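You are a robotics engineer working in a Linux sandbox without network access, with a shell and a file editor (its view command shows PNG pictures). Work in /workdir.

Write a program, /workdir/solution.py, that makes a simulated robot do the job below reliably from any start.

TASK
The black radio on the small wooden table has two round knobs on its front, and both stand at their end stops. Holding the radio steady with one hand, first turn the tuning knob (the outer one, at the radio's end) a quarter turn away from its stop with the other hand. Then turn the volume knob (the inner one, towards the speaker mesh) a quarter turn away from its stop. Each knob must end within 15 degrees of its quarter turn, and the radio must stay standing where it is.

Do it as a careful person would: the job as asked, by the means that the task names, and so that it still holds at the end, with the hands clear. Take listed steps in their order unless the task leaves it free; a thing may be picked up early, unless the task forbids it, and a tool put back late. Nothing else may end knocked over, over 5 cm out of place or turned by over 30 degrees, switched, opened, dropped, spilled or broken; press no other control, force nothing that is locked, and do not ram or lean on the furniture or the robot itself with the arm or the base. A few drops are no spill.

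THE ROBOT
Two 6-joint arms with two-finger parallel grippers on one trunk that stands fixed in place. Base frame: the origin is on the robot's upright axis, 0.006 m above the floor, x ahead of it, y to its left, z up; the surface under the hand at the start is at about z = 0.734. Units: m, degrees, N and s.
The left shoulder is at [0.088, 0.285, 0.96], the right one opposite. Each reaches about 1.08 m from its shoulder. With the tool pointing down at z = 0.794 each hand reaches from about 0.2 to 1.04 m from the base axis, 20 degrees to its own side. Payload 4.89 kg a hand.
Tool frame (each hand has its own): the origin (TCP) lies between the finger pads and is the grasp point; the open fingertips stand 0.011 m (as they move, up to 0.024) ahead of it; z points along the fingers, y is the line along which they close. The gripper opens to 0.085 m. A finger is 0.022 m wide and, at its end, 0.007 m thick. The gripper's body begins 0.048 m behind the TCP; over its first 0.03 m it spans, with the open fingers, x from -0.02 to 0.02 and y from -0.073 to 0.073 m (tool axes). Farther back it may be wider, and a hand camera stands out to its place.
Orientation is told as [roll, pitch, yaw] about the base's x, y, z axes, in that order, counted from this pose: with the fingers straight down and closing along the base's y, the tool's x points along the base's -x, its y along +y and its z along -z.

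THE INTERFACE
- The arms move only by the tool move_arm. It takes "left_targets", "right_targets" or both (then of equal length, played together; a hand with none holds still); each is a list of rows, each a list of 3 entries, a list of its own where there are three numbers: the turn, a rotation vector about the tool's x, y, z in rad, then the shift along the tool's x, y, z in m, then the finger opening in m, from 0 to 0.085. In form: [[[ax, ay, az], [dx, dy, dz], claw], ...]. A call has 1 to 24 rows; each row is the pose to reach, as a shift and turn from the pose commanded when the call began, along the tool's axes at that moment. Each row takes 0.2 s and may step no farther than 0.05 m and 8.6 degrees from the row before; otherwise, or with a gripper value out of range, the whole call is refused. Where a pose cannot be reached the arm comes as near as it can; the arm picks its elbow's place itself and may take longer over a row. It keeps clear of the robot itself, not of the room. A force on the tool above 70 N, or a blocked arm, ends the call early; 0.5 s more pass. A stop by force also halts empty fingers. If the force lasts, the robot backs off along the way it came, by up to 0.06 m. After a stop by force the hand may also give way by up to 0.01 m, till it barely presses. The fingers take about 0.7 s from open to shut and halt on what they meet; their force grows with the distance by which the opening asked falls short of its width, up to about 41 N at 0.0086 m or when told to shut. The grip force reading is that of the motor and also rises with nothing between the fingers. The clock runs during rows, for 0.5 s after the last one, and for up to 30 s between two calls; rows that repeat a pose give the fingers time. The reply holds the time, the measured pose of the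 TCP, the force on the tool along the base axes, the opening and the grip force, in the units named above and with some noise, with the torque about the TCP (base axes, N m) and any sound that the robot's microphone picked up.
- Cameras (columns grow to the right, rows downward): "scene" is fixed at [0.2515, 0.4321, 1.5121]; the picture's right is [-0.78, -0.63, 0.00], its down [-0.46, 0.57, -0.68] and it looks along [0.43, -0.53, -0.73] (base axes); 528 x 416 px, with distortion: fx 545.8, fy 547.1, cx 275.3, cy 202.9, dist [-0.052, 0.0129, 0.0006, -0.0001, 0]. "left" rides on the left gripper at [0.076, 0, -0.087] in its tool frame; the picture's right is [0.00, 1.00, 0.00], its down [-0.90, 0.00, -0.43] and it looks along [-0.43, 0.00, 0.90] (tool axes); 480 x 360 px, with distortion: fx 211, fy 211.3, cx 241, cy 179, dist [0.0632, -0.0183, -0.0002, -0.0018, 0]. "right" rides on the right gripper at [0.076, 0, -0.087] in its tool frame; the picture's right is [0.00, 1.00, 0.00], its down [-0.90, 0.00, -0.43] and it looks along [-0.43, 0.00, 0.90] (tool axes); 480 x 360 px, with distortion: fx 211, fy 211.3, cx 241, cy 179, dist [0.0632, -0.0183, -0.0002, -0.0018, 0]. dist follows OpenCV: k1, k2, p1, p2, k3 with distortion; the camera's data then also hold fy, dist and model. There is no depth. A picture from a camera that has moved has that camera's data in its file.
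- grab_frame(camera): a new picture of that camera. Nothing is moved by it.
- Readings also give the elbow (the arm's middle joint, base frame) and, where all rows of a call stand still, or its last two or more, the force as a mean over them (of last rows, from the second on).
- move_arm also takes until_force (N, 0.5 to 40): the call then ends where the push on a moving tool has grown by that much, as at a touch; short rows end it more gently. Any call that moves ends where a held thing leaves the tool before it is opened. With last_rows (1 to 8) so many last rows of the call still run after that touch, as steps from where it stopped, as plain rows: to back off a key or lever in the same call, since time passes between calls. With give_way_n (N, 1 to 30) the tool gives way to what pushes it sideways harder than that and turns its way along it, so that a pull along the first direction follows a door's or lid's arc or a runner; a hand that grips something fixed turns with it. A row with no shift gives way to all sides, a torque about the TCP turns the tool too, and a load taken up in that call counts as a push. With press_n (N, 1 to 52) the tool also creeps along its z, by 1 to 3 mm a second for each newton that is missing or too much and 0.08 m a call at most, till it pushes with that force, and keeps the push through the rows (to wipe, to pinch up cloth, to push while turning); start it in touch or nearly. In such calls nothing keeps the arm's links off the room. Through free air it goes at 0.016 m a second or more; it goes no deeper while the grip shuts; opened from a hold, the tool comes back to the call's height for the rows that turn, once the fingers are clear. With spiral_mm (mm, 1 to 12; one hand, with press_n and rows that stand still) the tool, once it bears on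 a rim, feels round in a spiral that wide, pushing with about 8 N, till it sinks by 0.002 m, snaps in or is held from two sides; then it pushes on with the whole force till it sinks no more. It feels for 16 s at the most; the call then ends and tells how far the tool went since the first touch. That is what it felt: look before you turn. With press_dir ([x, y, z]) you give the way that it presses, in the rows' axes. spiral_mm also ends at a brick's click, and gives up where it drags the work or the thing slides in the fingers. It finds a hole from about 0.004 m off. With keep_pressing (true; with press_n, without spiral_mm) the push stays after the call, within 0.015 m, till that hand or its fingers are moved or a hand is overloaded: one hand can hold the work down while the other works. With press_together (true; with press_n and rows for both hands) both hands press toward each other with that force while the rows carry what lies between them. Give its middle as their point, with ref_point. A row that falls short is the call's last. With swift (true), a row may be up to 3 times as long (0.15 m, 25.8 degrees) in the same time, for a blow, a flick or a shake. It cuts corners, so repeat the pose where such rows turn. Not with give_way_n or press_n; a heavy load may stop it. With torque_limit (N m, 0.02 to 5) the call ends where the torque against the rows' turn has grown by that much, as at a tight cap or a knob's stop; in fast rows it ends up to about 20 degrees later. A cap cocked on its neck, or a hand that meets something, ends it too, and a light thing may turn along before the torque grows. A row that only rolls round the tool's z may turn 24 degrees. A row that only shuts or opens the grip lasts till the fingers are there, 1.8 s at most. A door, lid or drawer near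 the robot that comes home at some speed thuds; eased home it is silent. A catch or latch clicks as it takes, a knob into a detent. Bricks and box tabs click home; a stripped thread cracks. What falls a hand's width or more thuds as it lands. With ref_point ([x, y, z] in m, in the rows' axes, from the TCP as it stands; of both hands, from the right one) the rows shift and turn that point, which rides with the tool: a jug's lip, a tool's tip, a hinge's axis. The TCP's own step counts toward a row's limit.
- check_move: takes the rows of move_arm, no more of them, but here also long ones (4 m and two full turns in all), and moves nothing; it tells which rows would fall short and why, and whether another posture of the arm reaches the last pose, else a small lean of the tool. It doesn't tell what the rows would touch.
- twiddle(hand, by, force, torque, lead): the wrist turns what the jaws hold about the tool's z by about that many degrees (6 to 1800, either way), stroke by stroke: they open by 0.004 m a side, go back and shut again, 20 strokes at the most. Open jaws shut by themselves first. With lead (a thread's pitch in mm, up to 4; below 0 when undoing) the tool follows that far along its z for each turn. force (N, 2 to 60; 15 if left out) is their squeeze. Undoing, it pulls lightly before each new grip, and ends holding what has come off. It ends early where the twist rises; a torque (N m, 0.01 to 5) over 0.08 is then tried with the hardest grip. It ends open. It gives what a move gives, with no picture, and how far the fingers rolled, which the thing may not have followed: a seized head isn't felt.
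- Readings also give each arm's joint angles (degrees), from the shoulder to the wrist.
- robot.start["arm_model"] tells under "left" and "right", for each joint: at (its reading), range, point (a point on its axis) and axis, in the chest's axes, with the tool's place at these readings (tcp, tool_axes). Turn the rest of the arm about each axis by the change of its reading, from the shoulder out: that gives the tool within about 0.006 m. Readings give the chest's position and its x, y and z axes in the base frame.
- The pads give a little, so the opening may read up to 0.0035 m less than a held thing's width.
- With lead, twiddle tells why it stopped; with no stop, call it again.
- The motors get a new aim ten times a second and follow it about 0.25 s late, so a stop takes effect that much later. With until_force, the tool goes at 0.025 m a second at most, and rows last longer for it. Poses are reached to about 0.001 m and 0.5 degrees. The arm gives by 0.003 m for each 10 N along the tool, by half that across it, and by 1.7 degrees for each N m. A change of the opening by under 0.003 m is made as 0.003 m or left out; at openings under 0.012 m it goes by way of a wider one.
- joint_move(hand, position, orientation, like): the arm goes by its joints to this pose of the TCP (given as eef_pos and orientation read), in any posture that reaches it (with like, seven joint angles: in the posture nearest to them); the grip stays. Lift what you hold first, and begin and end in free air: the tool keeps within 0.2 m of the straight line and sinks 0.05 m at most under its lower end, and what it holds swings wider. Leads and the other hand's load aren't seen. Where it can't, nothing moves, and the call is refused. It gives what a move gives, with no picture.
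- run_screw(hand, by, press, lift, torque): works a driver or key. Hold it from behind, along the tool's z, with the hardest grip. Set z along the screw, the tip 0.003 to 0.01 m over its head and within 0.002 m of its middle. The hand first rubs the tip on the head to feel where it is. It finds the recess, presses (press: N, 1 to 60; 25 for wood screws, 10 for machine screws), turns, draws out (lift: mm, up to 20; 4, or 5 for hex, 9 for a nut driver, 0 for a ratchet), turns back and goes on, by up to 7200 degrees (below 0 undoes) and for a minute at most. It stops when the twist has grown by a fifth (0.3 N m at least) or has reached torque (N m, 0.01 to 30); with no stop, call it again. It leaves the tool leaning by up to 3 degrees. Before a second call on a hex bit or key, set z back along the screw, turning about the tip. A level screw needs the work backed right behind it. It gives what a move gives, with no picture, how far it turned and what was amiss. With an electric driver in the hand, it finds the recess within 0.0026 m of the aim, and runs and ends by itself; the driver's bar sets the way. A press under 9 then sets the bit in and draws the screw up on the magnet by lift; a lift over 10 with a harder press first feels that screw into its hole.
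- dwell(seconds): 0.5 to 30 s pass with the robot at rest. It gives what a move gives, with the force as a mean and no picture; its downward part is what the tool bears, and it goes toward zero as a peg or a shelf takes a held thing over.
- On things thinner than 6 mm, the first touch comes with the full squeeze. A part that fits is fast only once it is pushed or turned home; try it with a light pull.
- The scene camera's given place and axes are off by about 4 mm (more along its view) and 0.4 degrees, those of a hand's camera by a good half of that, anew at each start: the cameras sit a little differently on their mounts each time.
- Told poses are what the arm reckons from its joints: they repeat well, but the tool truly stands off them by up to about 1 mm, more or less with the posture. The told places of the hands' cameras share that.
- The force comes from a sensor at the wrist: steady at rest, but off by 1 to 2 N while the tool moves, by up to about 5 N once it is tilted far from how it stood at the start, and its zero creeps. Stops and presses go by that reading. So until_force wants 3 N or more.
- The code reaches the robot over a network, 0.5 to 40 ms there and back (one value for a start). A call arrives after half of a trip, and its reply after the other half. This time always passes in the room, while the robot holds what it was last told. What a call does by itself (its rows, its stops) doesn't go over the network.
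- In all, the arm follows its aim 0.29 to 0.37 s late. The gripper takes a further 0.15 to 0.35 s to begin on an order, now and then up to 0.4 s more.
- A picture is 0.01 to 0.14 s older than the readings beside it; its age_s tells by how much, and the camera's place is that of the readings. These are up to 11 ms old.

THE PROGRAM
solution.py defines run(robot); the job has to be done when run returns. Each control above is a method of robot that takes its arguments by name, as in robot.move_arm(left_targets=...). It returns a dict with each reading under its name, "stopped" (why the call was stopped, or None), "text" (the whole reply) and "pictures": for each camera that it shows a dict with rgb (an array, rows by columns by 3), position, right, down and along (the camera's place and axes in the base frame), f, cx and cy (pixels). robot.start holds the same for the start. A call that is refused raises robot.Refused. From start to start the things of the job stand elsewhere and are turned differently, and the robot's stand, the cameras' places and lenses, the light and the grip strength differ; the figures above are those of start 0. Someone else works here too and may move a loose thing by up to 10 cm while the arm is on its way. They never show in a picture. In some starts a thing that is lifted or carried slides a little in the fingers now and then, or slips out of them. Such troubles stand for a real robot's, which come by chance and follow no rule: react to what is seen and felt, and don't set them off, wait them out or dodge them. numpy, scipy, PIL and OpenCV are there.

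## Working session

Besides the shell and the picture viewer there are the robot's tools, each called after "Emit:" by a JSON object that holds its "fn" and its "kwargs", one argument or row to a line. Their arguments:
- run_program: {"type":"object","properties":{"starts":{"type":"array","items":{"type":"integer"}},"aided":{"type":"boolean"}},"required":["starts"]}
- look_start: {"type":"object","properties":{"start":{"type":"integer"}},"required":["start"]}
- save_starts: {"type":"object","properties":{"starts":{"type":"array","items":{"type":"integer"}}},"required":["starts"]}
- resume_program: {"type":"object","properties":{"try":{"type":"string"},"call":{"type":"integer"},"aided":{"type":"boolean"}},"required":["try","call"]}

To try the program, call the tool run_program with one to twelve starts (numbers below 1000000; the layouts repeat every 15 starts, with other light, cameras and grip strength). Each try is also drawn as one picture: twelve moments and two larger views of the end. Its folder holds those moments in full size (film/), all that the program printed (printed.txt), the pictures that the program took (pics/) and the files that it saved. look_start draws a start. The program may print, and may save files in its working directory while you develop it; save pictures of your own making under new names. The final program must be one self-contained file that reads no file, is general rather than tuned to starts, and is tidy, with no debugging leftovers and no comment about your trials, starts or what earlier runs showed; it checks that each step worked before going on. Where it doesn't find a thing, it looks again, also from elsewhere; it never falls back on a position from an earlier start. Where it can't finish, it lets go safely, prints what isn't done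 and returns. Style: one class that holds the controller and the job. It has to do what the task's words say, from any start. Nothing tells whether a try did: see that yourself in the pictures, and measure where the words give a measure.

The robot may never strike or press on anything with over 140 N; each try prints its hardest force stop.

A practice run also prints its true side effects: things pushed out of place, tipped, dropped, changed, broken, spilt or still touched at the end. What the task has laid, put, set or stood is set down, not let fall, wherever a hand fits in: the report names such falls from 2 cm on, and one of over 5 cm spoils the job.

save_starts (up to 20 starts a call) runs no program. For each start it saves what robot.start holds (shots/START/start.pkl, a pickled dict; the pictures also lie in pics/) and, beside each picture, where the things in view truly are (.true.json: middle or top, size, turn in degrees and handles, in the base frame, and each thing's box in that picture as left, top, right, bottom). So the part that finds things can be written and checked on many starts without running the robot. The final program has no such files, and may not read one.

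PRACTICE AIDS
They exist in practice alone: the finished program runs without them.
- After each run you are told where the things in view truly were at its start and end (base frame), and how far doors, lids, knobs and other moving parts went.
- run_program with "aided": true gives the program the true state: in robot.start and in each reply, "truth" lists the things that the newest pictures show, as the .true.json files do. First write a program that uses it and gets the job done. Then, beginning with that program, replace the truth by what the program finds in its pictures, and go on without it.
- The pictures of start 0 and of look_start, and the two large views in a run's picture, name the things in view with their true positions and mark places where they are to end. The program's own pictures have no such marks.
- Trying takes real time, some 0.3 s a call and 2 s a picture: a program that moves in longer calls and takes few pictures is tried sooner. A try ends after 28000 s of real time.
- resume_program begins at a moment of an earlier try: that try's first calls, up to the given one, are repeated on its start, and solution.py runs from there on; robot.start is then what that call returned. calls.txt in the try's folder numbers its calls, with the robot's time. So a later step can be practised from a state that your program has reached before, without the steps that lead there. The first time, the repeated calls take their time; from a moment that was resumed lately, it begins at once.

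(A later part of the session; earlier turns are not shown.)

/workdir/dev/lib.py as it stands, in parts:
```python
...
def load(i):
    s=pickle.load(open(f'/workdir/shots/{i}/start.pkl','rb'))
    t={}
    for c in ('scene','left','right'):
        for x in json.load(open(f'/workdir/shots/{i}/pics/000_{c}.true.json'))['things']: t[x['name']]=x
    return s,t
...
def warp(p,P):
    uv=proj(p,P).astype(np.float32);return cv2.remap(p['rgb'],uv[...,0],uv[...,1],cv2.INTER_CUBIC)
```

View /workdir/t.png

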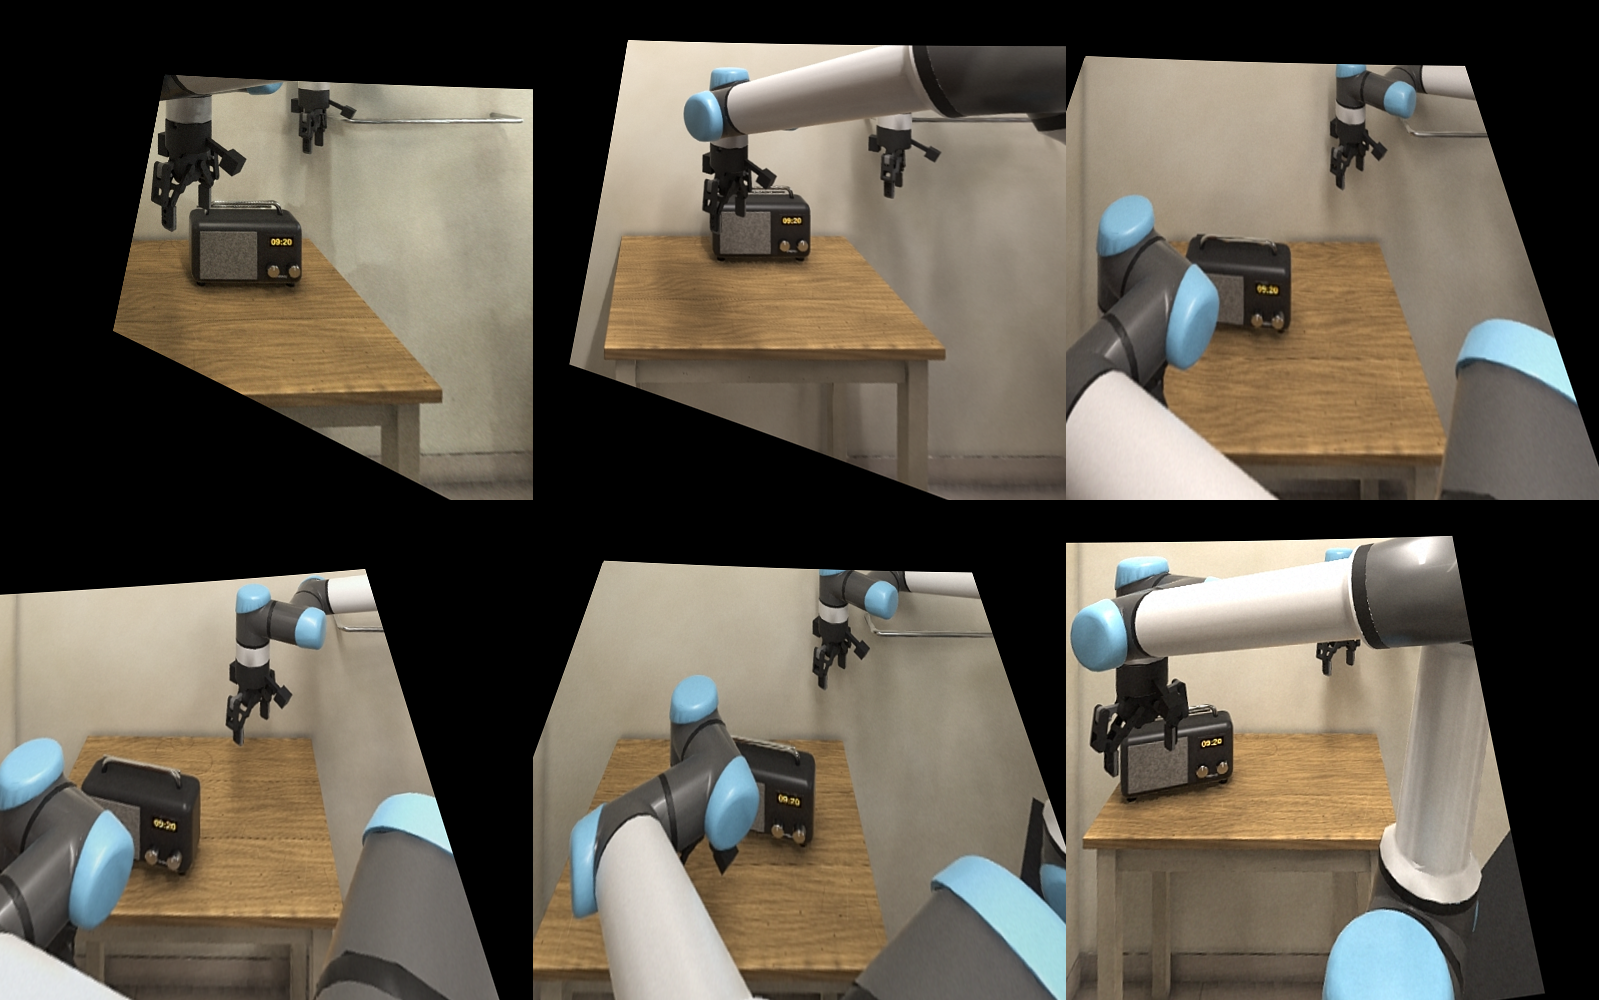

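```bash
cd /workdir/dev; cat > kin.py <<'E'
from lib import *
def rot(axis,deg): return cv2.Rodrigues(np.asarray(axis,float)/np.linalg.norm(axis)*np.radians(deg))[0]
def pose(R=np.eye(3),p=(0,0,0)):
    T=np.eye(4);T[:3,:3]=R;T[:3,3]=p;return T
X,Y,Z=np.eye(3)
def app(T,p): return np.asarray(p,float)@T[:3,:3].T+T[:3,3]
J=[0,1,3,4,5,6]
class Arm:
    def __init__(s,m,chest):
        s.at=np.array(m['at'])[J];s.ax=np.array(m['axis'])[J];s.pt=np.array(m['point'])[J]+chest;s.rng=np.array(m['range'])[J]
        s.tool=pose(np.array(m['tool_axes']).T,np.array(m['tcp'])+chest)
    def fk(s,q):
        T=np.eye(4);A=[];P=[]
        for a,p,d in zip(s.ax,s.pt,q-s.at):
            A.append(T[:3,:3]@a);P.append(app(T,p));R=rot(a,d);T=T@pose(R,p-R@p)
        return T@s.tool,np.array(A),np.array(P)
    def ik(s,G,q):
        q=np.array(q,float)
        for it in range(40):
            T,A,P=s.fk(q);e=np.r_[G[:3,3]-T[:3,3],.3*cv2.Rodrigues(G[:3,:3]@T[:3,:3].T)[0].ravel()]
            if np.linalg.norm(e)<3e-4: return q
            Jm=np.vstack([np.cross(A,T[:3,3]-P).T,.3*A.T]);d=np.degrees(np.linalg.solve(Jm.T@Jm+1e-5*np.eye(6),Jm.T@e))
            q+=d*min(1,20/abs(d).max())
        return None
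    def balls(s,q):
        T,A,P=s.fk(q);out=P[3]-P[4];out/=np.linalg.norm(out);W=app(T,[0,0,-.242]);f=(W-P[4])/.1
        seg=[(P[1],P[2]-.131*out,.06,6),(P[2]-.131*out,P[2],.06,3),(P[2],P[3],.042,10),(P[3]+.015*out,P[4],.043,5),(P[4]-.015*f,W,.043,4),(app(T,[0,0,-.257]),app(T,[0,0,-.11]),.043,6),(app(T,[.03,0,-.11]),app(T,[.08,0,-.095]),.025,3),(app(T,[0,-.053,-.055]),app(T,[0,.053,-.055]),.023,5)]
        return np.vstack([np.c_[np.linspace(a,b,n),[r]*n] for a,b,r,n in seg])
def room(B,TT):
    p=app(np.linalg.inv(TT),B[:,:3]);r=B[:,3]
    box=lambda c,h:(np.linalg.norm(np.maximum(abs(p-c)-h,0),axis=1)-r).min()
    return dict(wall=(.235-p[:,1]-r).min(),side=(p[:,0]+.45-r).min(),lever=box([-.43,-.51,.28],[.045,.08,.02]),rail=box([.65,.21,.35],[.27,.04,.012]),table=box([0,0,-.2],[.33,.22,.2]))
def mutual(A,B): return (np.linalg.norm(A[:,None,:3]-B[None,:,:3],axis=2)-A[:,None,3]-B[None,:,3]).min()
s0,_=load(0);L=Arm(s0['arm_model']['left'],np.array([0,0,.96]));R=Arm(s0['arm_model']['right'],np.array([0,0,.96]))
def knob_pose(x,tilt,roll,back=0):
    R0=np.array([Z,X,Y]).T
    return pose(rot(Y,roll)@rot(X,-tilt)@R0,[x,-.054-back,.056])@pose(p=[0,0,-.015])
def hold_pose(x,al,be):
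    R0=np.array([X,-Y,-Z]).T
    return pose(rot(X,al)@rot(Y,be)@R0,[x,0,.184])@pose(p=[0,0,-.008])
def cases(n,seed=0):
    g=np.random.default_rng(seed);out=[]
    for i in range(n):
        Rz=rot(Z,g.uniform(-143,-127));TT=pose(Rz,-Rz@[g.uniform(.46,.56),g.uniform(-.57,-.47),0]+[0,0,.74])
        v=g.choice([-.14,.175,g.uniform(-.14,.17)]);ym=min(20,3+np.degrees((.175-v)/.13))
        out.append((TT,TT@pose(rot(Z,g.uniform(-ym,ym)),[g.choice([-.2,.2,g.uniform(-.2,.2)]),v,0])))
    return out
if __name__=='__main__':
    C=cases(60);LB=[]
    for tilt in (10,25,18):
      LB=[];Q=[];M=[]
      for TT,TR in C:
        b=[]
        for x in (.099,.052):
          for roll in (-45,0,45):
            q=L.ik(TR@knob_pose(x,tilt,roll),[0,20,110,20,-60,0])
            if q is None: print('noik');continue
            Q.append(q);B=L.balls(q);b.append(B);M.append(list(room(B,TT).values()))
        LB.append(np.vstack(b))
      print(tilt,np.min(Q,0).round(),np.max(Q,0).round(),np.min(M,0).round(3))
    for x in (0,.04):
     for al in (0,15,25,35,45):
      for be in (0,20,40,55):
        Q=[];M=[];bad=0
        for (TT,TR),b in zip(C,LB):
            q=R.ik(TR@hold_pose(x,al,be),[20,20,90,110,90,0])
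            if q is None: bad+=1;continue
            Q.append(q);B=R.balls(q);m=room(B,TT);M.append([m['wall'],m['rail'],m['table'],mutual(B,b)])
        print(x,al,be,bad,np.min(Q,0).round(),np.max(Q,0).round(),np.min(M,0).round(3))
E
time python3 kin.py
```

```text
10 [ -27.   30.   11.  -72. -133.  -82.] [ 59.  87. 147.  82.  -7.  48.] [0.154 0.012 0.05  0.221 0.004]
noik
noik
noik
noik
noik
25 [ -27.   20.   25.  -84. -144.  -83.] [ 62.  81. 143.  58. -17.  49.] [ 0.145 -0.025  0.018  0.189  0.016]
noik
noik
noik
18 [ -27.   24.   24.  -79. -139.  -83.] [ 61.  81. 145.  69. -13.  49.] [ 0.152 -0.008  0.033  0.204  0.011]
0 0 0 27 [  0.   8.  26.  88.  90. -60.] [ 37.  62. 114. 122.  90.   9.] [-0.042  0.03   0.224  0.077]
0 0 20 11 [ -6.   2.  17. 105.  72. -66.] [ 39.  70. 130. 151.  94.  10.] [-0.053 -0.012  0.22   0.068]
0 0 40 4 [-12.   5.  23. 126.  52. -71.] [ 38.  71. 143. 187.  98.   9.] [-0.059 -0.037  0.186  0.057]
0 0 55 0 [-17.  16.   6. 140.  36. -73.] [ 38.  85. 150. 221. 100.   7.] [-0.068 -0.041  0.152  0.049]
0 15 0 25 [  5.  10.  12.  88.  98. -57.] [ 42.  70. 113. 137. 105.  14.] [-0.004  0.007  0.208  0.058]
0 15 20 11 [ -1.   5.  24. 111.  78. -65.] [ 43.  67. 128. 159. 109.  10.] [-0.004 -0.029  0.204  0.048]
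0 15 40 3 [ -9.   8.  13. 133.  56. -71.] [ 42.  78. 141. 191. 112.   3.] [-0.02  -0.012  0.185  0.039]
0 15 55 0 [-15.  19.  20. 152.  39. -73.] [ 41.  79. 148. 223. 112.  -3.] [-0.041 -0.017  0.153  0.035]
0 25 0 24 [  8.  12.  19.  88. 104. -57.] [ 45.  69. 116. 150. 115.  18.] [0.016 0.004 0.196 0.043]
0 25 20 9 [  2.   8.   1. 108.  83. -65.] [ 45.  81. 129. 170. 119.  10.] [ 0.013 -0.004  0.192  0.036]
0 25 40 3 [ -8.  12.  19. 136.  59. -71.] [ 45.  76. 140. 198. 121.  -1.] [0.004 0.015 0.182 0.029]
0 25 55 0 [-14.  22.  24. 159.  41. -74.] [ 43.  78. 146. 226. 119. -10.] [-0.024  0.009  0.153  0.028]
0 35 0 21 [ 10.  15.  19.  80. 111. -57.] [ 48.  71. 120. 164. 125.  23.] [0.03  0.025 0.182 0.006]
0 35 20 8 [  4.  12.   6. 104.  88. -66.] [ 49.  80. 131. 184. 129.  11.] [ 0.027  0.022  0.179 -0.006]
0 35 40 2 [ -7.  16.  11. 133.  62. -72.] [ 48.  82. 141. 209. 130.  -5.] [0.02  0.04  0.17  0.006]
0 35 55 0 [-14.  26.  25. 165.  43. -75.] [ 46.  78. 145. 231. 126. -18.] [-0.009  0.026  0.154  0.024]
0 45 0 21 [ 13.  19.  24.  70. 117. -59.] [ 51.  69. 123. 179. 135.  29.] [ 0.044  0.052  0.168 -0.035]
0 45 20 9 [  6.  16.  14. 117.  93. -68.] [ 52.  78. 133. 199. 138.  12.] [ 0.041  0.056  0.165 -0.047]
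0 45 40 2 [ -6.  22.   3. 127.  65. -74.] [ 51.  86. 141. 221. 138. -11.] [ 0.032  0.055  0.158 -0.016]
0 45 55 0 [-13.  30.  23. 166.  45. -77.] [ 49.  81. 144. 240. 133. -27.] [0.003 0.033 0.137 0.008]
0.04 0 0 22 [ -2.   2.  20.  85.  90. -63.] [ 37.  65. 120. 122.  90.  10.] [-0.055  0.029  0.224  0.067]
0.04 0 20 6 [ -9.  -4.   8. 102.  71. -70.] [ 38.  74. 135. 151.  94.  11.] [-0.049 -0.011  0.22   0.064]
0.04 0 40 0 [-17.  -1.  17. 125.  51. -76.] [ 38.  75. 149. 187.  98.  10.] [-0.059 -0.041  0.186  0.058]
0.04 0 55 0 [-22.  11.  35. 150.  35. -80.] [ 39.  71. 156. 224. 101.   8.] [-0.069 -0.041  0.153  0.049]
0.04 15 0 18 [  2.   5.  11.  80.  97. -61.] [ 42.  70. 119. 138. 105.  15.] [-0.001  0.005  0.208  0.046]
0.04 15 20 5 [ -5.  -1.   8.  99.  77. -69.] [ 43.  75. 134. 159. 109.  11.] [-0.005 -0.022  0.204  0.044]
0.04 15 40 0 [-14.   4.  29. 140.  54. -76.] [ 42.  70. 147. 192. 112.   4.] [-0.022 -0.009  0.185  0.04 ]
0.04 15 55 0 [-20.  15.  40. 162.  37. -80.] [ 42.  69. 154. 227. 113.  -2.] [-0.043 -0.028  0.153  0.035]
0.04 25 0 19 [  5.   7.  21.  88. 103. -60.] [ 45.  66. 121. 152. 115.  19.] [0.014 0.004 0.196 0.032]
0.04 25 20 6 [ -3.   3.  28. 118.  81. -69.] [ 46.  67. 135. 170. 119.  11.] [0.012 0.003 0.192 0.031]
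0.04 25 40 0 [-13.   8.  34. 144.  56. -76.] [ 46.  69. 146. 199. 121.   0.] [0.001 0.015 0.182 0.03 ]
0.04 25 55 0 [-19.  18.  42. 168.  38. -81.] [ 44.  69. 152. 230. 120.  -9.] [-0.027 -0.003  0.153  0.028]
0.04 35 0 17 [  8.  11.   7.  86. 109. -61.] [ 49.  75. 125. 167. 125.  24.] [0.028 0.025 0.182 0.012]
0.04 35 20 5 [ -1.   7.   6. 117.  85. -70.] [ 50.  80. 137. 186. 129.  12.] [0.025 0.03  0.179 0.003]
0.04 35 40 0 [-12.  13.  34. 143.  59. -77.] [ 50.  70. 147. 212. 130.  -4.] [0.018 0.038 0.17  0.013]
0.04 35 55 0 [-19.  23.  43. 172.  39. -81.] [ 48.  70. 151. 234. 127. -17.] [-0.012  0.011  0.154  0.024]
0.04 45 0 17 [ 11.  14.  11.  77. 115. -62.] [ 52.  75. 129. 183. 135.  30.] [ 0.043  0.051  0.168 -0.033]
0.04 45 20 5 [  1.  12.  13. 115.  89. -72.] [ 53.  79. 138. 202. 138.  14.] [ 0.039  0.062  0.165 -0.031]
0.04 45 40 0 [-11.  19.  33. 143.  61. -78.] [ 53.  73. 147. 225. 139.  -9.] [ 0.031  0.057  0.158 -0.007]
0.04 45 55 0 [-19.  29.  43. 174.  40. -82.] [ 50.  72. 151. 246. 134. -26.] [-0.     0.024  0.137  0.023]
real	0m5.386s
user	0m5.315s
sys	0m0.172s
```

```bash
cd /workdir; cat > solution.py <<'E'
import numpy as np, cv2, pickle
from scipy.spatial.transform import Rotation as Ro
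X,Y,Z=np.eye(3)
def rot(axis,deg): return cv2.Rodrigues(np.asarray(axis,float)/np.linalg.norm(axis)*np.radians(deg))[0]
def pose(R=np.eye(3),p=(0,0,0)):
    T=np.eye(4);T[:3,:3]=R;T[:3,3]=p;return T
R0=np.diag([-1.,1,-1])
def meas(r,h): return pose(Ro.from_euler('xyz',r[h+'_orientation'],degrees=True).as_matrix()@R0,r[h+'_eef_pos'])
def knob_pose(x,tilt,roll,back=0,up=0,yaw=0):
    return pose(rot(Z,yaw)@rot(Y,roll)@rot(X,-tilt)@np.array([Z,X,Y]).T,[x,-.054-back,.056+up])@pose(p=[0,0,-.015])
def run(robot):
    st={'r':robot.start};log=[]
    t={x['name']:x for x in robot.start['truth']}['radio']
    TR=pose(rot(Z,t['yaw']),[*t['centre'][:2],t['foot_top_z'][0]])
    def go(h,G,w):
        D=np.linalg.inv(meas(st['r'],h))@G;rv=Ro.from_matrix(D[:3,:3]).as_rotvec();p=D[:3,3]
        n=int(max(np.linalg.norm(p)/.025,np.degrees(np.linalg.norm(rv))/7))+1
        rows=[[list(rv*min(1,k/n)),list(p*min(1,k/n)),w] for k in range(1,n+2)]
        st['r']=r=robot.move_arm(**{h+'_targets':rows})
        E=np.linalg.inv(meas(r,h))@G
        print(r['clock'],r['stopped'],list(r['pictures']),E[:3,3].round(4),r[h+'_joint angles'],r[h+'_ft_force'],r[h+'_wrist_torque'])
    def snap(c):
        r=robot.grab_frame(camera=c);log.append(r);return r
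    G=TR@knob_pose(0.02,20,0,.22,.2)
    r=st['r']=robot.joint_move(hand='left',position=list(G[:3,3]),orientation=list(Ro.from_matrix(G[:3,:3]@R0).as_euler('xyz',degrees=True)),like=[0,0,0,120,10,-60,0])
    print(r['text'])
    r=snap('left');print(r['text'],list(r));snap('scene')
    for a,w in [((.04,12,0,.14,.08),.085),((.04,12,0,.07,.04),.085),((.075,20,0,.05,.01),.085),((.075,20,0,.05,.01),.04),((.099,20,0,.03,0),.04),((.099,20,-45,.03,0.01),.04),((.099,20,45,.03,0.01),.04),((.052,20,45,.03,0.01),.04),((.052,20,-45,.03,0.01),.04),((.052,20,0,.03,0),.085),((.13,15,0,.06,.03,25),.085),((.0,15,0,.07,.03,-20),.085),((.04,15,0,.1,.15),.085)]:
        t={x['name']:x for x in log[-1]['truth']}['radio']
        TR=pose(rot(Z,t['yaw']),[*t['centre'][:2],t['foot_top_z'][0]])
        go('left',TR@knob_pose(*a),w);snap('left')
    print(st['r']['text'])
    pickle.dump(log,open('log.pkl','wb'))
E
```

```text
(no output)
```

Emit:
{"fn": "run_program", "kwargs": {
  "starts": [0,8],
  "aided": true
}}

```text
start 0: the program ran to its end; ended at 32 s after 29 calls; force stops 0; side effects: none; picture: runs/005_start0/film.png
truly, at the start (base frame, m): radio middle [0.734, 0.01, 0.829], turned -152.0 degrees; radio tuning knob middle [0.623, 0.01, 0.789], turned to 0.0 degrees (shut 0.0, open 270.0); radio volume knob middle [0.664, 0.032, 0.789], turned to 0.0 degrees (shut 0.0, open 270.0); back door middle [0.59, 0.776, 0.992], turned to 0.0 degrees (shut 0.0, open 100.0)
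truly, at the end (base frame, m): radio middle [0.734, 0.01, 0.829], turned -152.0 degrees; radio tuning knob middle [0.623, 0.01, 0.789], turned to 0.0 degrees (shut 0.0, open 270.0); radio volume knob middle [0.664, 0.032, 0.789], turned to 0.0 degrees (shut 0.0, open 270.0)
truly, parts that move: radio tuning knob turns from 0 (shut) to 270 (open) degrees: 0 at the start, 0 to 0 on the way, 0 at the end; radio volume knob turns from 0 (shut) to 270 (open) degrees: 0 at the start, 0 to 0 on the way, 0 at the end; back door turns from 0 (shut) to 100 (open) degrees: 0 at the start, 0 to 0 on the way, 0 at the end
, 'taken', 'truth', 'pictures']
5.9 None [] [-0.0004 -0.0002  0.0001] [-13.4, 34.3, 0.0, 108.5, 11.8, -18.6, -39.6] [-0.1, -2.2, 2.3] [0.3, 0.14, 0.18]
7.6 None [] [-0.      0.0006  0.0002] [-4.6, 39.4, 0.0, 104.7, 26.3, -26.3, -25.3] [-0.4, -1.6, 1.9] [0.27, 0.1, 0.19]
8.9 None [] [-0.0003  0.0002  0.0001] [0.7, 40.7, 0.0, 103.1, 16.4, -34.2, -32.1] [-0.2, -1.8, 1.6] [0.25, 0.09, 0.14]
10.7 None [] [ 0.0008  0.0002 -0.0001] [0.8, 40.5, 0.0, 103.5, 17.2, -34.7, -31.5] [-0.2, -1.9, 1.2] [0.2, 0.05, 0.15]
12.0 None [] [-0.0001 -0.      0.    ] [4.6, 40.7, 0.0, 104.5, 21.5, -37.8, -27.7] [-0.6, -2.0, 1.1] [0.19, 0.04, 0.21]
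14.3 None [] [ 0.0003 -0.0001 -0.    ] [0.7, 49.0, 0.0, 92.8, 5.6, -19.8, 2.3] [0.7, -1.7, 1.3] [0.18, 0.04, -0.03]
17.8 None [] [-0.0007  0.0004 -0.0005] [9.5, 36.3, 0.0, 115.4, 44.0, -53.4, -57.7] [-0.9, -2.5, 1.3] [0.22, 0.05, 0.31]
19.1 None [] [ 0.     -0.0002  0.0001] [5.7, 38.6, 0.0, 110.3, 40.2, -49.7, -59.2] [-1.4, -2.4, 1.0] [0.16, 0.0, 0.38]
22.6 None [] [0.0002 0.0002 0.    ] [-1.8, 53.3, 0.0, 84.5, -2.9, -18.0, -2.6] [0.6, -1.6, 1.7] [0.23, 0.07, -0.02]
25.0 None [] [-0.0005  0.0007  0.0003] [1.4, 44.1, 0.0, 97.5, 15.3, -34.9, -31.2] [-0.5, -1.7, 1.3] [0.2, 0.04, 0.16]
26.7 None [] [-0.     -0.0009 -0.0001] [15.2, 28.9, 0.0, 124.3, 47.1, -69.1, -5.9] [-0.8, -3.4, 0.7] [0.2, 0.04, 0.45]
29.8 stopped in row 8 (left hand): the arm was blocked (forearm on something outside); the commanded pose is now the measured one [] [-0.002  -0.0175 -0.0079] [-6.9, 58.6, 0.0, 75.8, -34.2, -16.0, -78.4] [0.7, -0.7, 1.2] [0.13, 0.04, -0.06]
31.9 None [] [0.0002 0.0002 0.0005] [-7.9, 27.8, 0.0, 102.3, 2.1, -24.5, -35.5] [0.0, -1.9, 1.4] [0.22, 0.08, 0.14]
clock: 31.9
left_eef_pos: [0.6195, 0.1405, 0.9428]
left_orientation: [-0.3, 75.2, 117.4]
left_ft_force: [0.0, -1.9, 1.4]
left_wrist_torque: [0.22, 0.08, 0.14]
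left_gripper_width: 0.0851
left_grasp_force: 0.0
left_joint angles: [-7.9, 27.8, 0.0, 102.3, 2.1, -24.5, -35.5]
left_elbow: [0.2571, 0.44, 1.336]
right_eef_pos: [0.6358, -0.1917, 1.0161]
right_orientation: [0.0, -0.1, -0.1]
right_ft_force: [-0.4, 0.1, -0.1]
right_wrist_torque: [-0.01, -0.05, -0.01]
right_gripper_width: 0.0851
right_grasp_force: 0.1
right_joint angles: [9.1, 17.5, 0.0, 88.4, 106.0, 90.0, 9.2]
right_elbow: [0.1852, -0.3931, 1.3648]
left joints allow a turn about the tool's z of: [140.0, -210.0]
chest position: [0.0, 0.0001, 0.9601]
chest axes: [[1.0, 0.0001, -0.0001], [-0.0001, 1.0, 0.0], [0.0001, 0.0, 1.0]]
stops so far: 1

start 8: the program ran to its end; ended at 31 s after 29 calls; force stops 0; side effects: none; picture: runs/005_start8/film.png
truly, at the start (base frame, m): radio middle [0.888, 0.015, 0.839], turned -129.0 degrees; radio tuning knob middle [0.785, -0.03, 0.799], turned to 0.0 degrees (shut 0.0, open 270.0); radio volume knob middle [0.815, 0.007, 0.799], turned to 0.0 degrees (shut 0.0, open 270.0)
truly, at the end (base frame, m): radio middle [0.888, 0.015, 0.839], turned -129.0 degrees; radio tuning knob middle [0.785, -0.03, 0.799], turned to 0.0 degrees (shut 0.0, open 270.0); radio volume knob middle [0.815, 0.007, 0.799], turned to 0.0 degrees (shut 0.0, open 270.0)
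truly, parts that move: radio tuning knob turns from 0 (shut) to 270 (open) degrees: 0 at the start, 0 to 0 on the way, 0 at the end; radio volume knob turns from 0 (shut) to 270 (open) degrees: 0 at the start, 0 to 0 on the way, 0 at the end
4129, 1.385]
chest position: [-0.0001, 0.0001, 0.96]
chest axes: [[1.0, 0.0, 0.0], [0.0, 1.0, 0.0], [0.0, 0.0, 1.0]]
taken ['stopped', 'text', 'taken', 'truth', 'pictures']
5.7 None [] [ 0.0002 -0.0004 -0.0001] [2.8, 32.1, 0.0, 105.6, 32.7, -54.9, -8.7] [-1.2, 1.9, 1.1] [0.07, 0.08, -0.08]
7.4 None [] [0.     0.0009 0.0004] [7.2, 42.3, 0.0, 94.0, 32.1, -59.1, -7.4] [-0.9, 2.2, 1.2] [0.08, 0.11, -0.15]
8.9 None [] [-0.0006 -0.0003  0.0001] [12.0, 45.6, 0.0, 87.6, 21.3, -64.8, -10.0] [-0.6, 2.6, 0.2] [-0.07, -0.01, -0.19]
10.6 None [] [ 0.0004 -0.0002 -0.0006] [12.0, 45.7, 0.0, 87.5, 21.0, -64.7, -9.8] [-0.4, 2.2, 0.1] [-0.06, 0.0, -0.16]
11.9 None [] [0.0003 0.0003 0.0004] [15.0, 47.9, 0.0, 84.8, 21.0, -67.5, -8.6] [-1.1, 2.4, 0.5] [-0.04, 0.01, -0.15]
14.2 None [] [-0.0001  0.0003 -0.0004] [9.7, 50.3, 0.0, 82.3, 23.1, -48.1, 33.3] [-0.8, 2.5, 1.0] [0.04, 0.06, -0.11]
17.7 None [] [-0.0002  0.0002  0.0003] [20.8, 46.9, 0.0, 89.1, 31.9, -85.9, -47.4] [-0.6, 2.1, -0.2] [-0.04, -0.06, -0.21]
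19.0 None [] [0.0004 0.0001 0.0001] [16.6, 47.5, 0.0, 87.8, 31.0, -82.5, -48.9] [-0.6, 1.5, 0.1] [-0.01, -0.03, -0.13]
22.5 None [] [ 0.0001 -0.0002 -0.    ] [5.6, 52.2, 0.0, 78.7, 20.7, -43.8, 31.8] [-0.7, 2.0, 0.9] [0.07, 0.06, -0.08]
24.8 None [] [ 0.     -0.0005 -0.0006] [10.9, 49.2, 0.0, 82.0, 18.8, -63.7, -10.1] [-0.7, 2.4, 1.2] [0.02, 0.08, -0.15]
26.4 None [] [ 0.0003  0.0005 -0.0001] [28.1, 43.5, 0.0, 91.3, 29.4, -103.8, 3.6] [-0.3, 1.5, 0.0] [-0.01, -0.03, -0.16]
28.7 None [] [-0.0007 -0.0003  0.0003] [-1.8, 51.8, 0.0, 75.8, 9.5, -32.8, -24.5] [-0.8, 1.8, 0.8] [0.05, 0.03, -0.03]
30.8 None [] [-0.0004  0.0002 -0.0004] [5.7, 29.8, 0.0, 93.9, 15.7, -58.0, -9.8] [-0.4, 2.1, 0.2] [-0.03, 0.01, -0.16]
clock: 30.8
left_eef_pos: [0.7324, 0.0898, 0.9532]
left_orientation: [0.0, 74.8, 141.0]
left_ft_force: [-0.4, 2.1, 0.2]
left_wrist_torque: [-0.03, 0.01, -0.16]
left_gripper_width: 0.0851
left_grasp_force: 0.1
left_joint angles: [5.7, 29.8, 0.0, 93.9, 15.7, -58.0, -9.8]
left_elbow: [0.269, 0.3919, 1.329]
right_eef_pos: [0.5122, -0.2276, 1.0204]
right_orientation: [0.0, 0.1, 0.0]
right_ft_force: [-0.1, 0.0, -0.5]
right_wrist_torque: [0.02, -0.01, 0.01]
right_gripper_width: 0.0851
right_grasp_force: 0.1
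right_joint angles: [7.2, 0.1, 0.0, 108.1, 108.1, 90.0, 7.2]
right_elbow: [0.06, -0.4129, 1.385]
left joints allow a turn about the tool's z of: [160.0, -180.0]
chest position: [0.0, 0.0001, 0.96]
chest axes: [[1.0, 0.0, -0.0001], [0.0, 1.0, -0.0001], [0.0001, 0.0001, 1.0]]
```

```bash
cd /workdir/dev; ls ../runs/005_start0; head -c 1200 ../runs/005_start0/printed.txt; python3 -c "
from kin import *
from PIL import Image
p=pickle.load(open('tables.pkl','rb'))[0];TT=pose(rot(Z,np.degrees(p[2])),[p[0],p[1],.733])
for q in ([-6.9, 58.6, 75.8, -34.2, -16.0, -78.4],[-1.8, 53.3, 84.5, -2.9, -18.0, -2.6],[-13.4, 34.3, 108.5, 11.8, -18.6, -39.6]):
    B=L.balls(np.array(q));print({k:round(float(v),3) for k,v in room(B,TT).items()}, app(np.linalg.inv(TT),L.fk(np.array(q))[2][3]))
log=pickle.load(open('../runs/005_start0/log.pkl','rb'))
T=[r['pictures']['left']['rgb'] for r in log if 'left' in r['pictures']]
Image.fromarray(np.vstack([np.hstack(T[k:k+3]) for k in range(0,12,3)])).save('../t.png')
"
```

```text
calls.txt
film
film.png
log.pkl
pics
printed.txt
solution.py
clock: 3.8
left_eef_pos: [0.5807, 0.2546, 0.994]
left_orientation: [-0.1, 70.0, 118.1]
left_ft_force: [-0.4, -1.4, 1.9]
left_wrist_torque: [0.26, 0.09, 0.14]
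left_gripper_width: 0.0851
left_grasp_force: 0.0
left_joint angles: [-23.7, 25.8, 0.0, 102.9, -39.4, -20.5, -77.3]
left_elbow: [0.2321, 0.488, 1.343]
right_eef_pos: [0.6351, -0.1922, 1.0169]
right_orientation: [0.0, -0.1, -0.1]
right_ft_force: [0.0, 0.0, -0.2]
right_wrist_torque: [0.0, 0.02, -0.01]
right_gripper_width: 0.0851
right_grasp_force: 0.0
right_joint angles: [9.1, 17.3, 0.0, 88.5, 105.9, 90.0, 9.2]
right_elbow: [0.1841, -0.393, 1.3661]
chest position: [0.0, 0.0001, 0.9601]
chest axes: [[1.0, 0.0, 0.0], [0.0, 1.0, 0.0], [0.0, 0.0, 1.0]]
taken ['stopped', 'text', 'taken', 'truth', 'pictures']
5.9 None [] [-0.0004 -0.0002  0.0001] [-13.4, 34.3, 0.0, 108.5, 11.8, -18.6, -39.6] [-0.1, -2.2, 2.3] [0.3, 0.14, 0.18]
7.6 None [] [-0.      0.0006  0.0002] [-4.6, 39.4, 0.0, 104.7, 26.3, -26.3, -25.3] [-0.4, -1.6, 1.9] [0.27, 0.1, 0.19]
8.9 None [] [-0.0003  0.0002  0.0001] [0.7, 40.7, 0.0, 103.1, 16.4, -34.2, -32.1] [-0.2, -1.8, 1.6] [0.25, 0.09, 0.14]
10.7 None [] [ 0.0008  0.0002 -0.0001] [0.8, 40.5, 0.0, 103.5, 17.2, -34.7, {'wall': 0.462, 'side': 0.025, 'lever': 0.024, 'rail': 0.683, 'table': 0.085} [-0.37433234 -0.48705376  0.17419503]
{'wall': 0.453, 'side': 0.088, 'lever': 0.052, 'rail': 0.624, 'table': 0.027} [-0.31014926 -0.46457177  0.19062963]
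{'wall': 0.561, 'side': 0.138, 'lever': 0.083, 'rail': 0.697, 'table': 0.176} [-0.26187458 -0.62376807  0.2658875 ]
```

View /workdir/t.png

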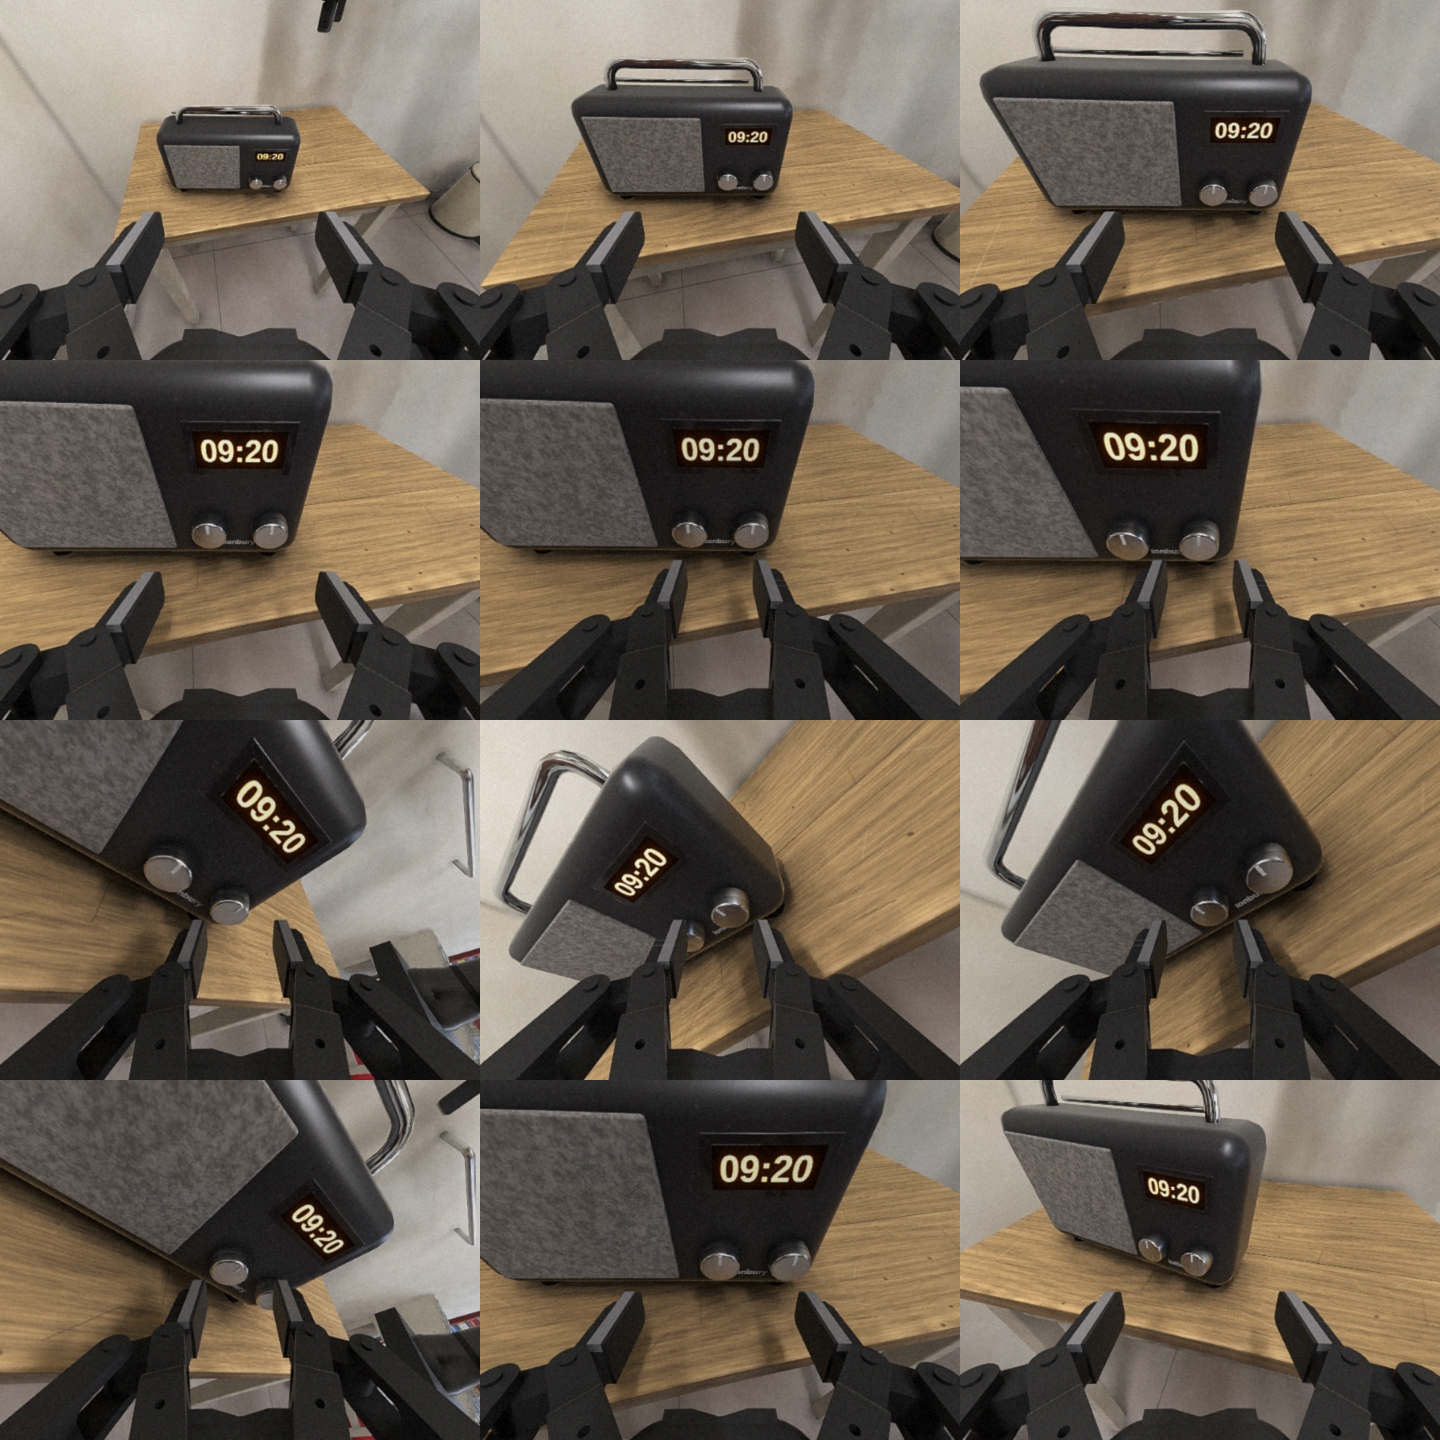

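View /workdir/runs/005_start0/film.png

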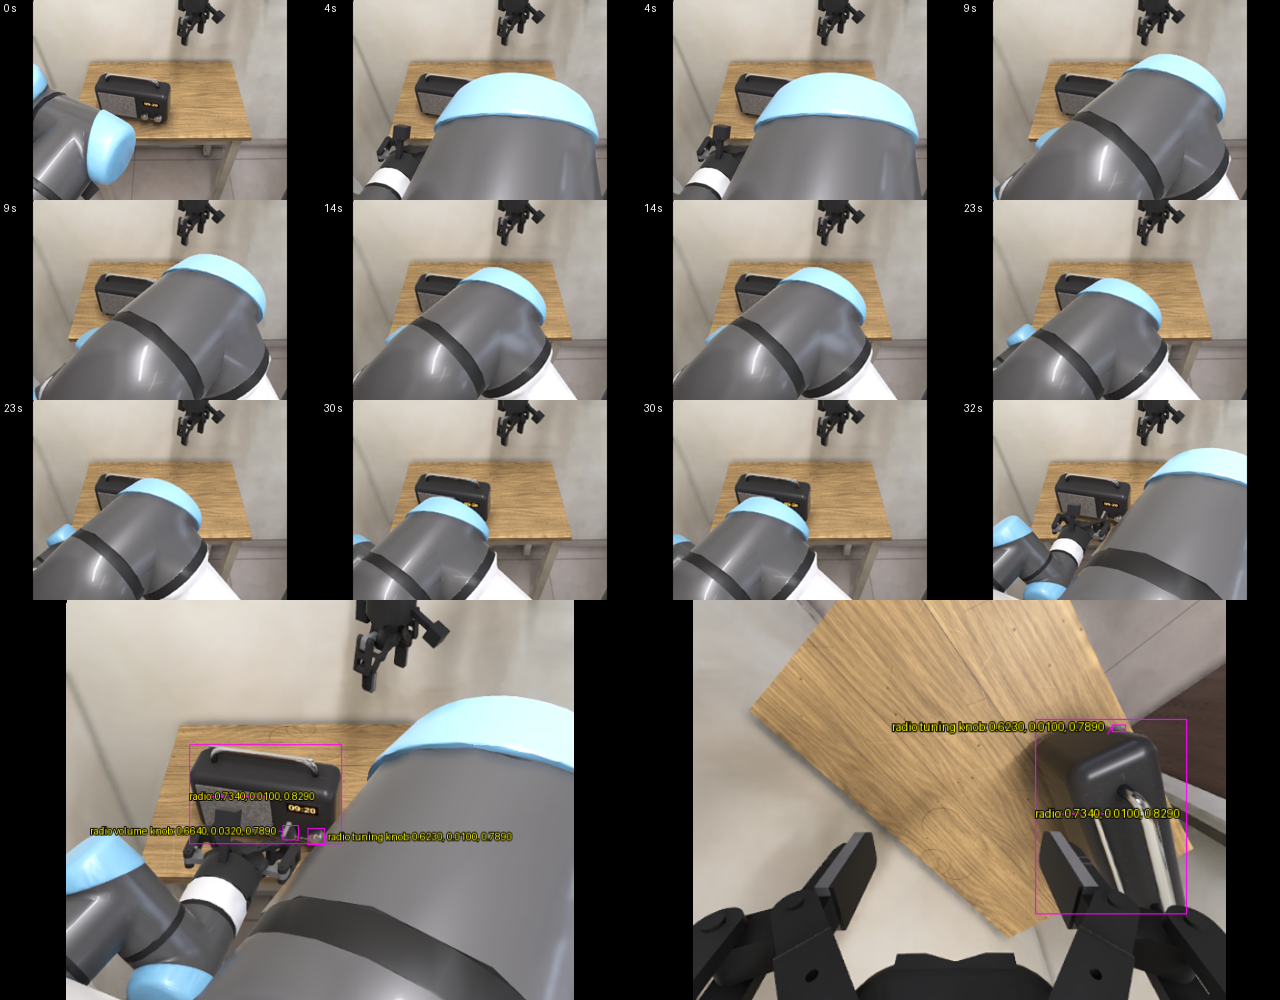

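```bash
cd /workdir/dev; cat > rect.py <<'E'
from kin import *
from PIL import Image
log=pickle.load(open('../runs/005_start8/log.pkl','rb')) if 0 else None
import glob
print(glob.glob('../runs/*'))
log=pickle.load(open(glob.glob('../runs/00?_start8/log.pkl')[0],'rb'))
t={x['name']:x for x in log[0]['truth']}['radio'];TR=pose(rot(Z,t['yaw']),[*t['centre'][:2],t['foot_top_z'][0]])
P=[r['pictures']['left'] for r in log if 'left' in r['pictures']]
def rect(p,y,x0,x1,z0,z1,s):
    U,W=np.meshgrid(np.arange(x0,x1-1e-9,s),np.arange(z1,z0+1e-9,-s))
    im=warp(p,app(TR,np.stack([U,0*U+y,W],-1)));im=(255*(im/255)**.7).astype(np.uint8)
    for x in np.arange(-.14,.15,.01):
        u=int(round((x-x0)/s));cv2.line(im,(u,0),(u,8),(0,255,0));cv2.putText(im,f'{x*100:.0f}',(u-5,20),0,.35,(0,255,0))
    for z in np.arange(0,.2,.01):
        v=int(round((z1-z)/s));cv2.line(im,(0,v),(8,v),(0,255,0));cv2.putText(im,f'{z*100:.0f}',(10,v+4),0,.35,(0,255,0))
    return im
a=np.hstack([rect(P[2],-.044,-.15,.15,0,.2,.0004),rect(P[2],0,-.15,.15,0.02,.22,.0004)])
b=np.hstack([rect(P[3],-.044,0.02,.12,.035,.135,.0002),rect(P[3],-.060,0.02,.12,0,.1,.0002),rect(P[6],-.060,0.02,.12,0,.1,.0002)])
Image.fromarray(np.vstack([a,b])).save('../t.png')
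E
python3 rect.py
```

```text
['../runs/005_start8', '../runs/002_start5', '../runs/005_start0']
```

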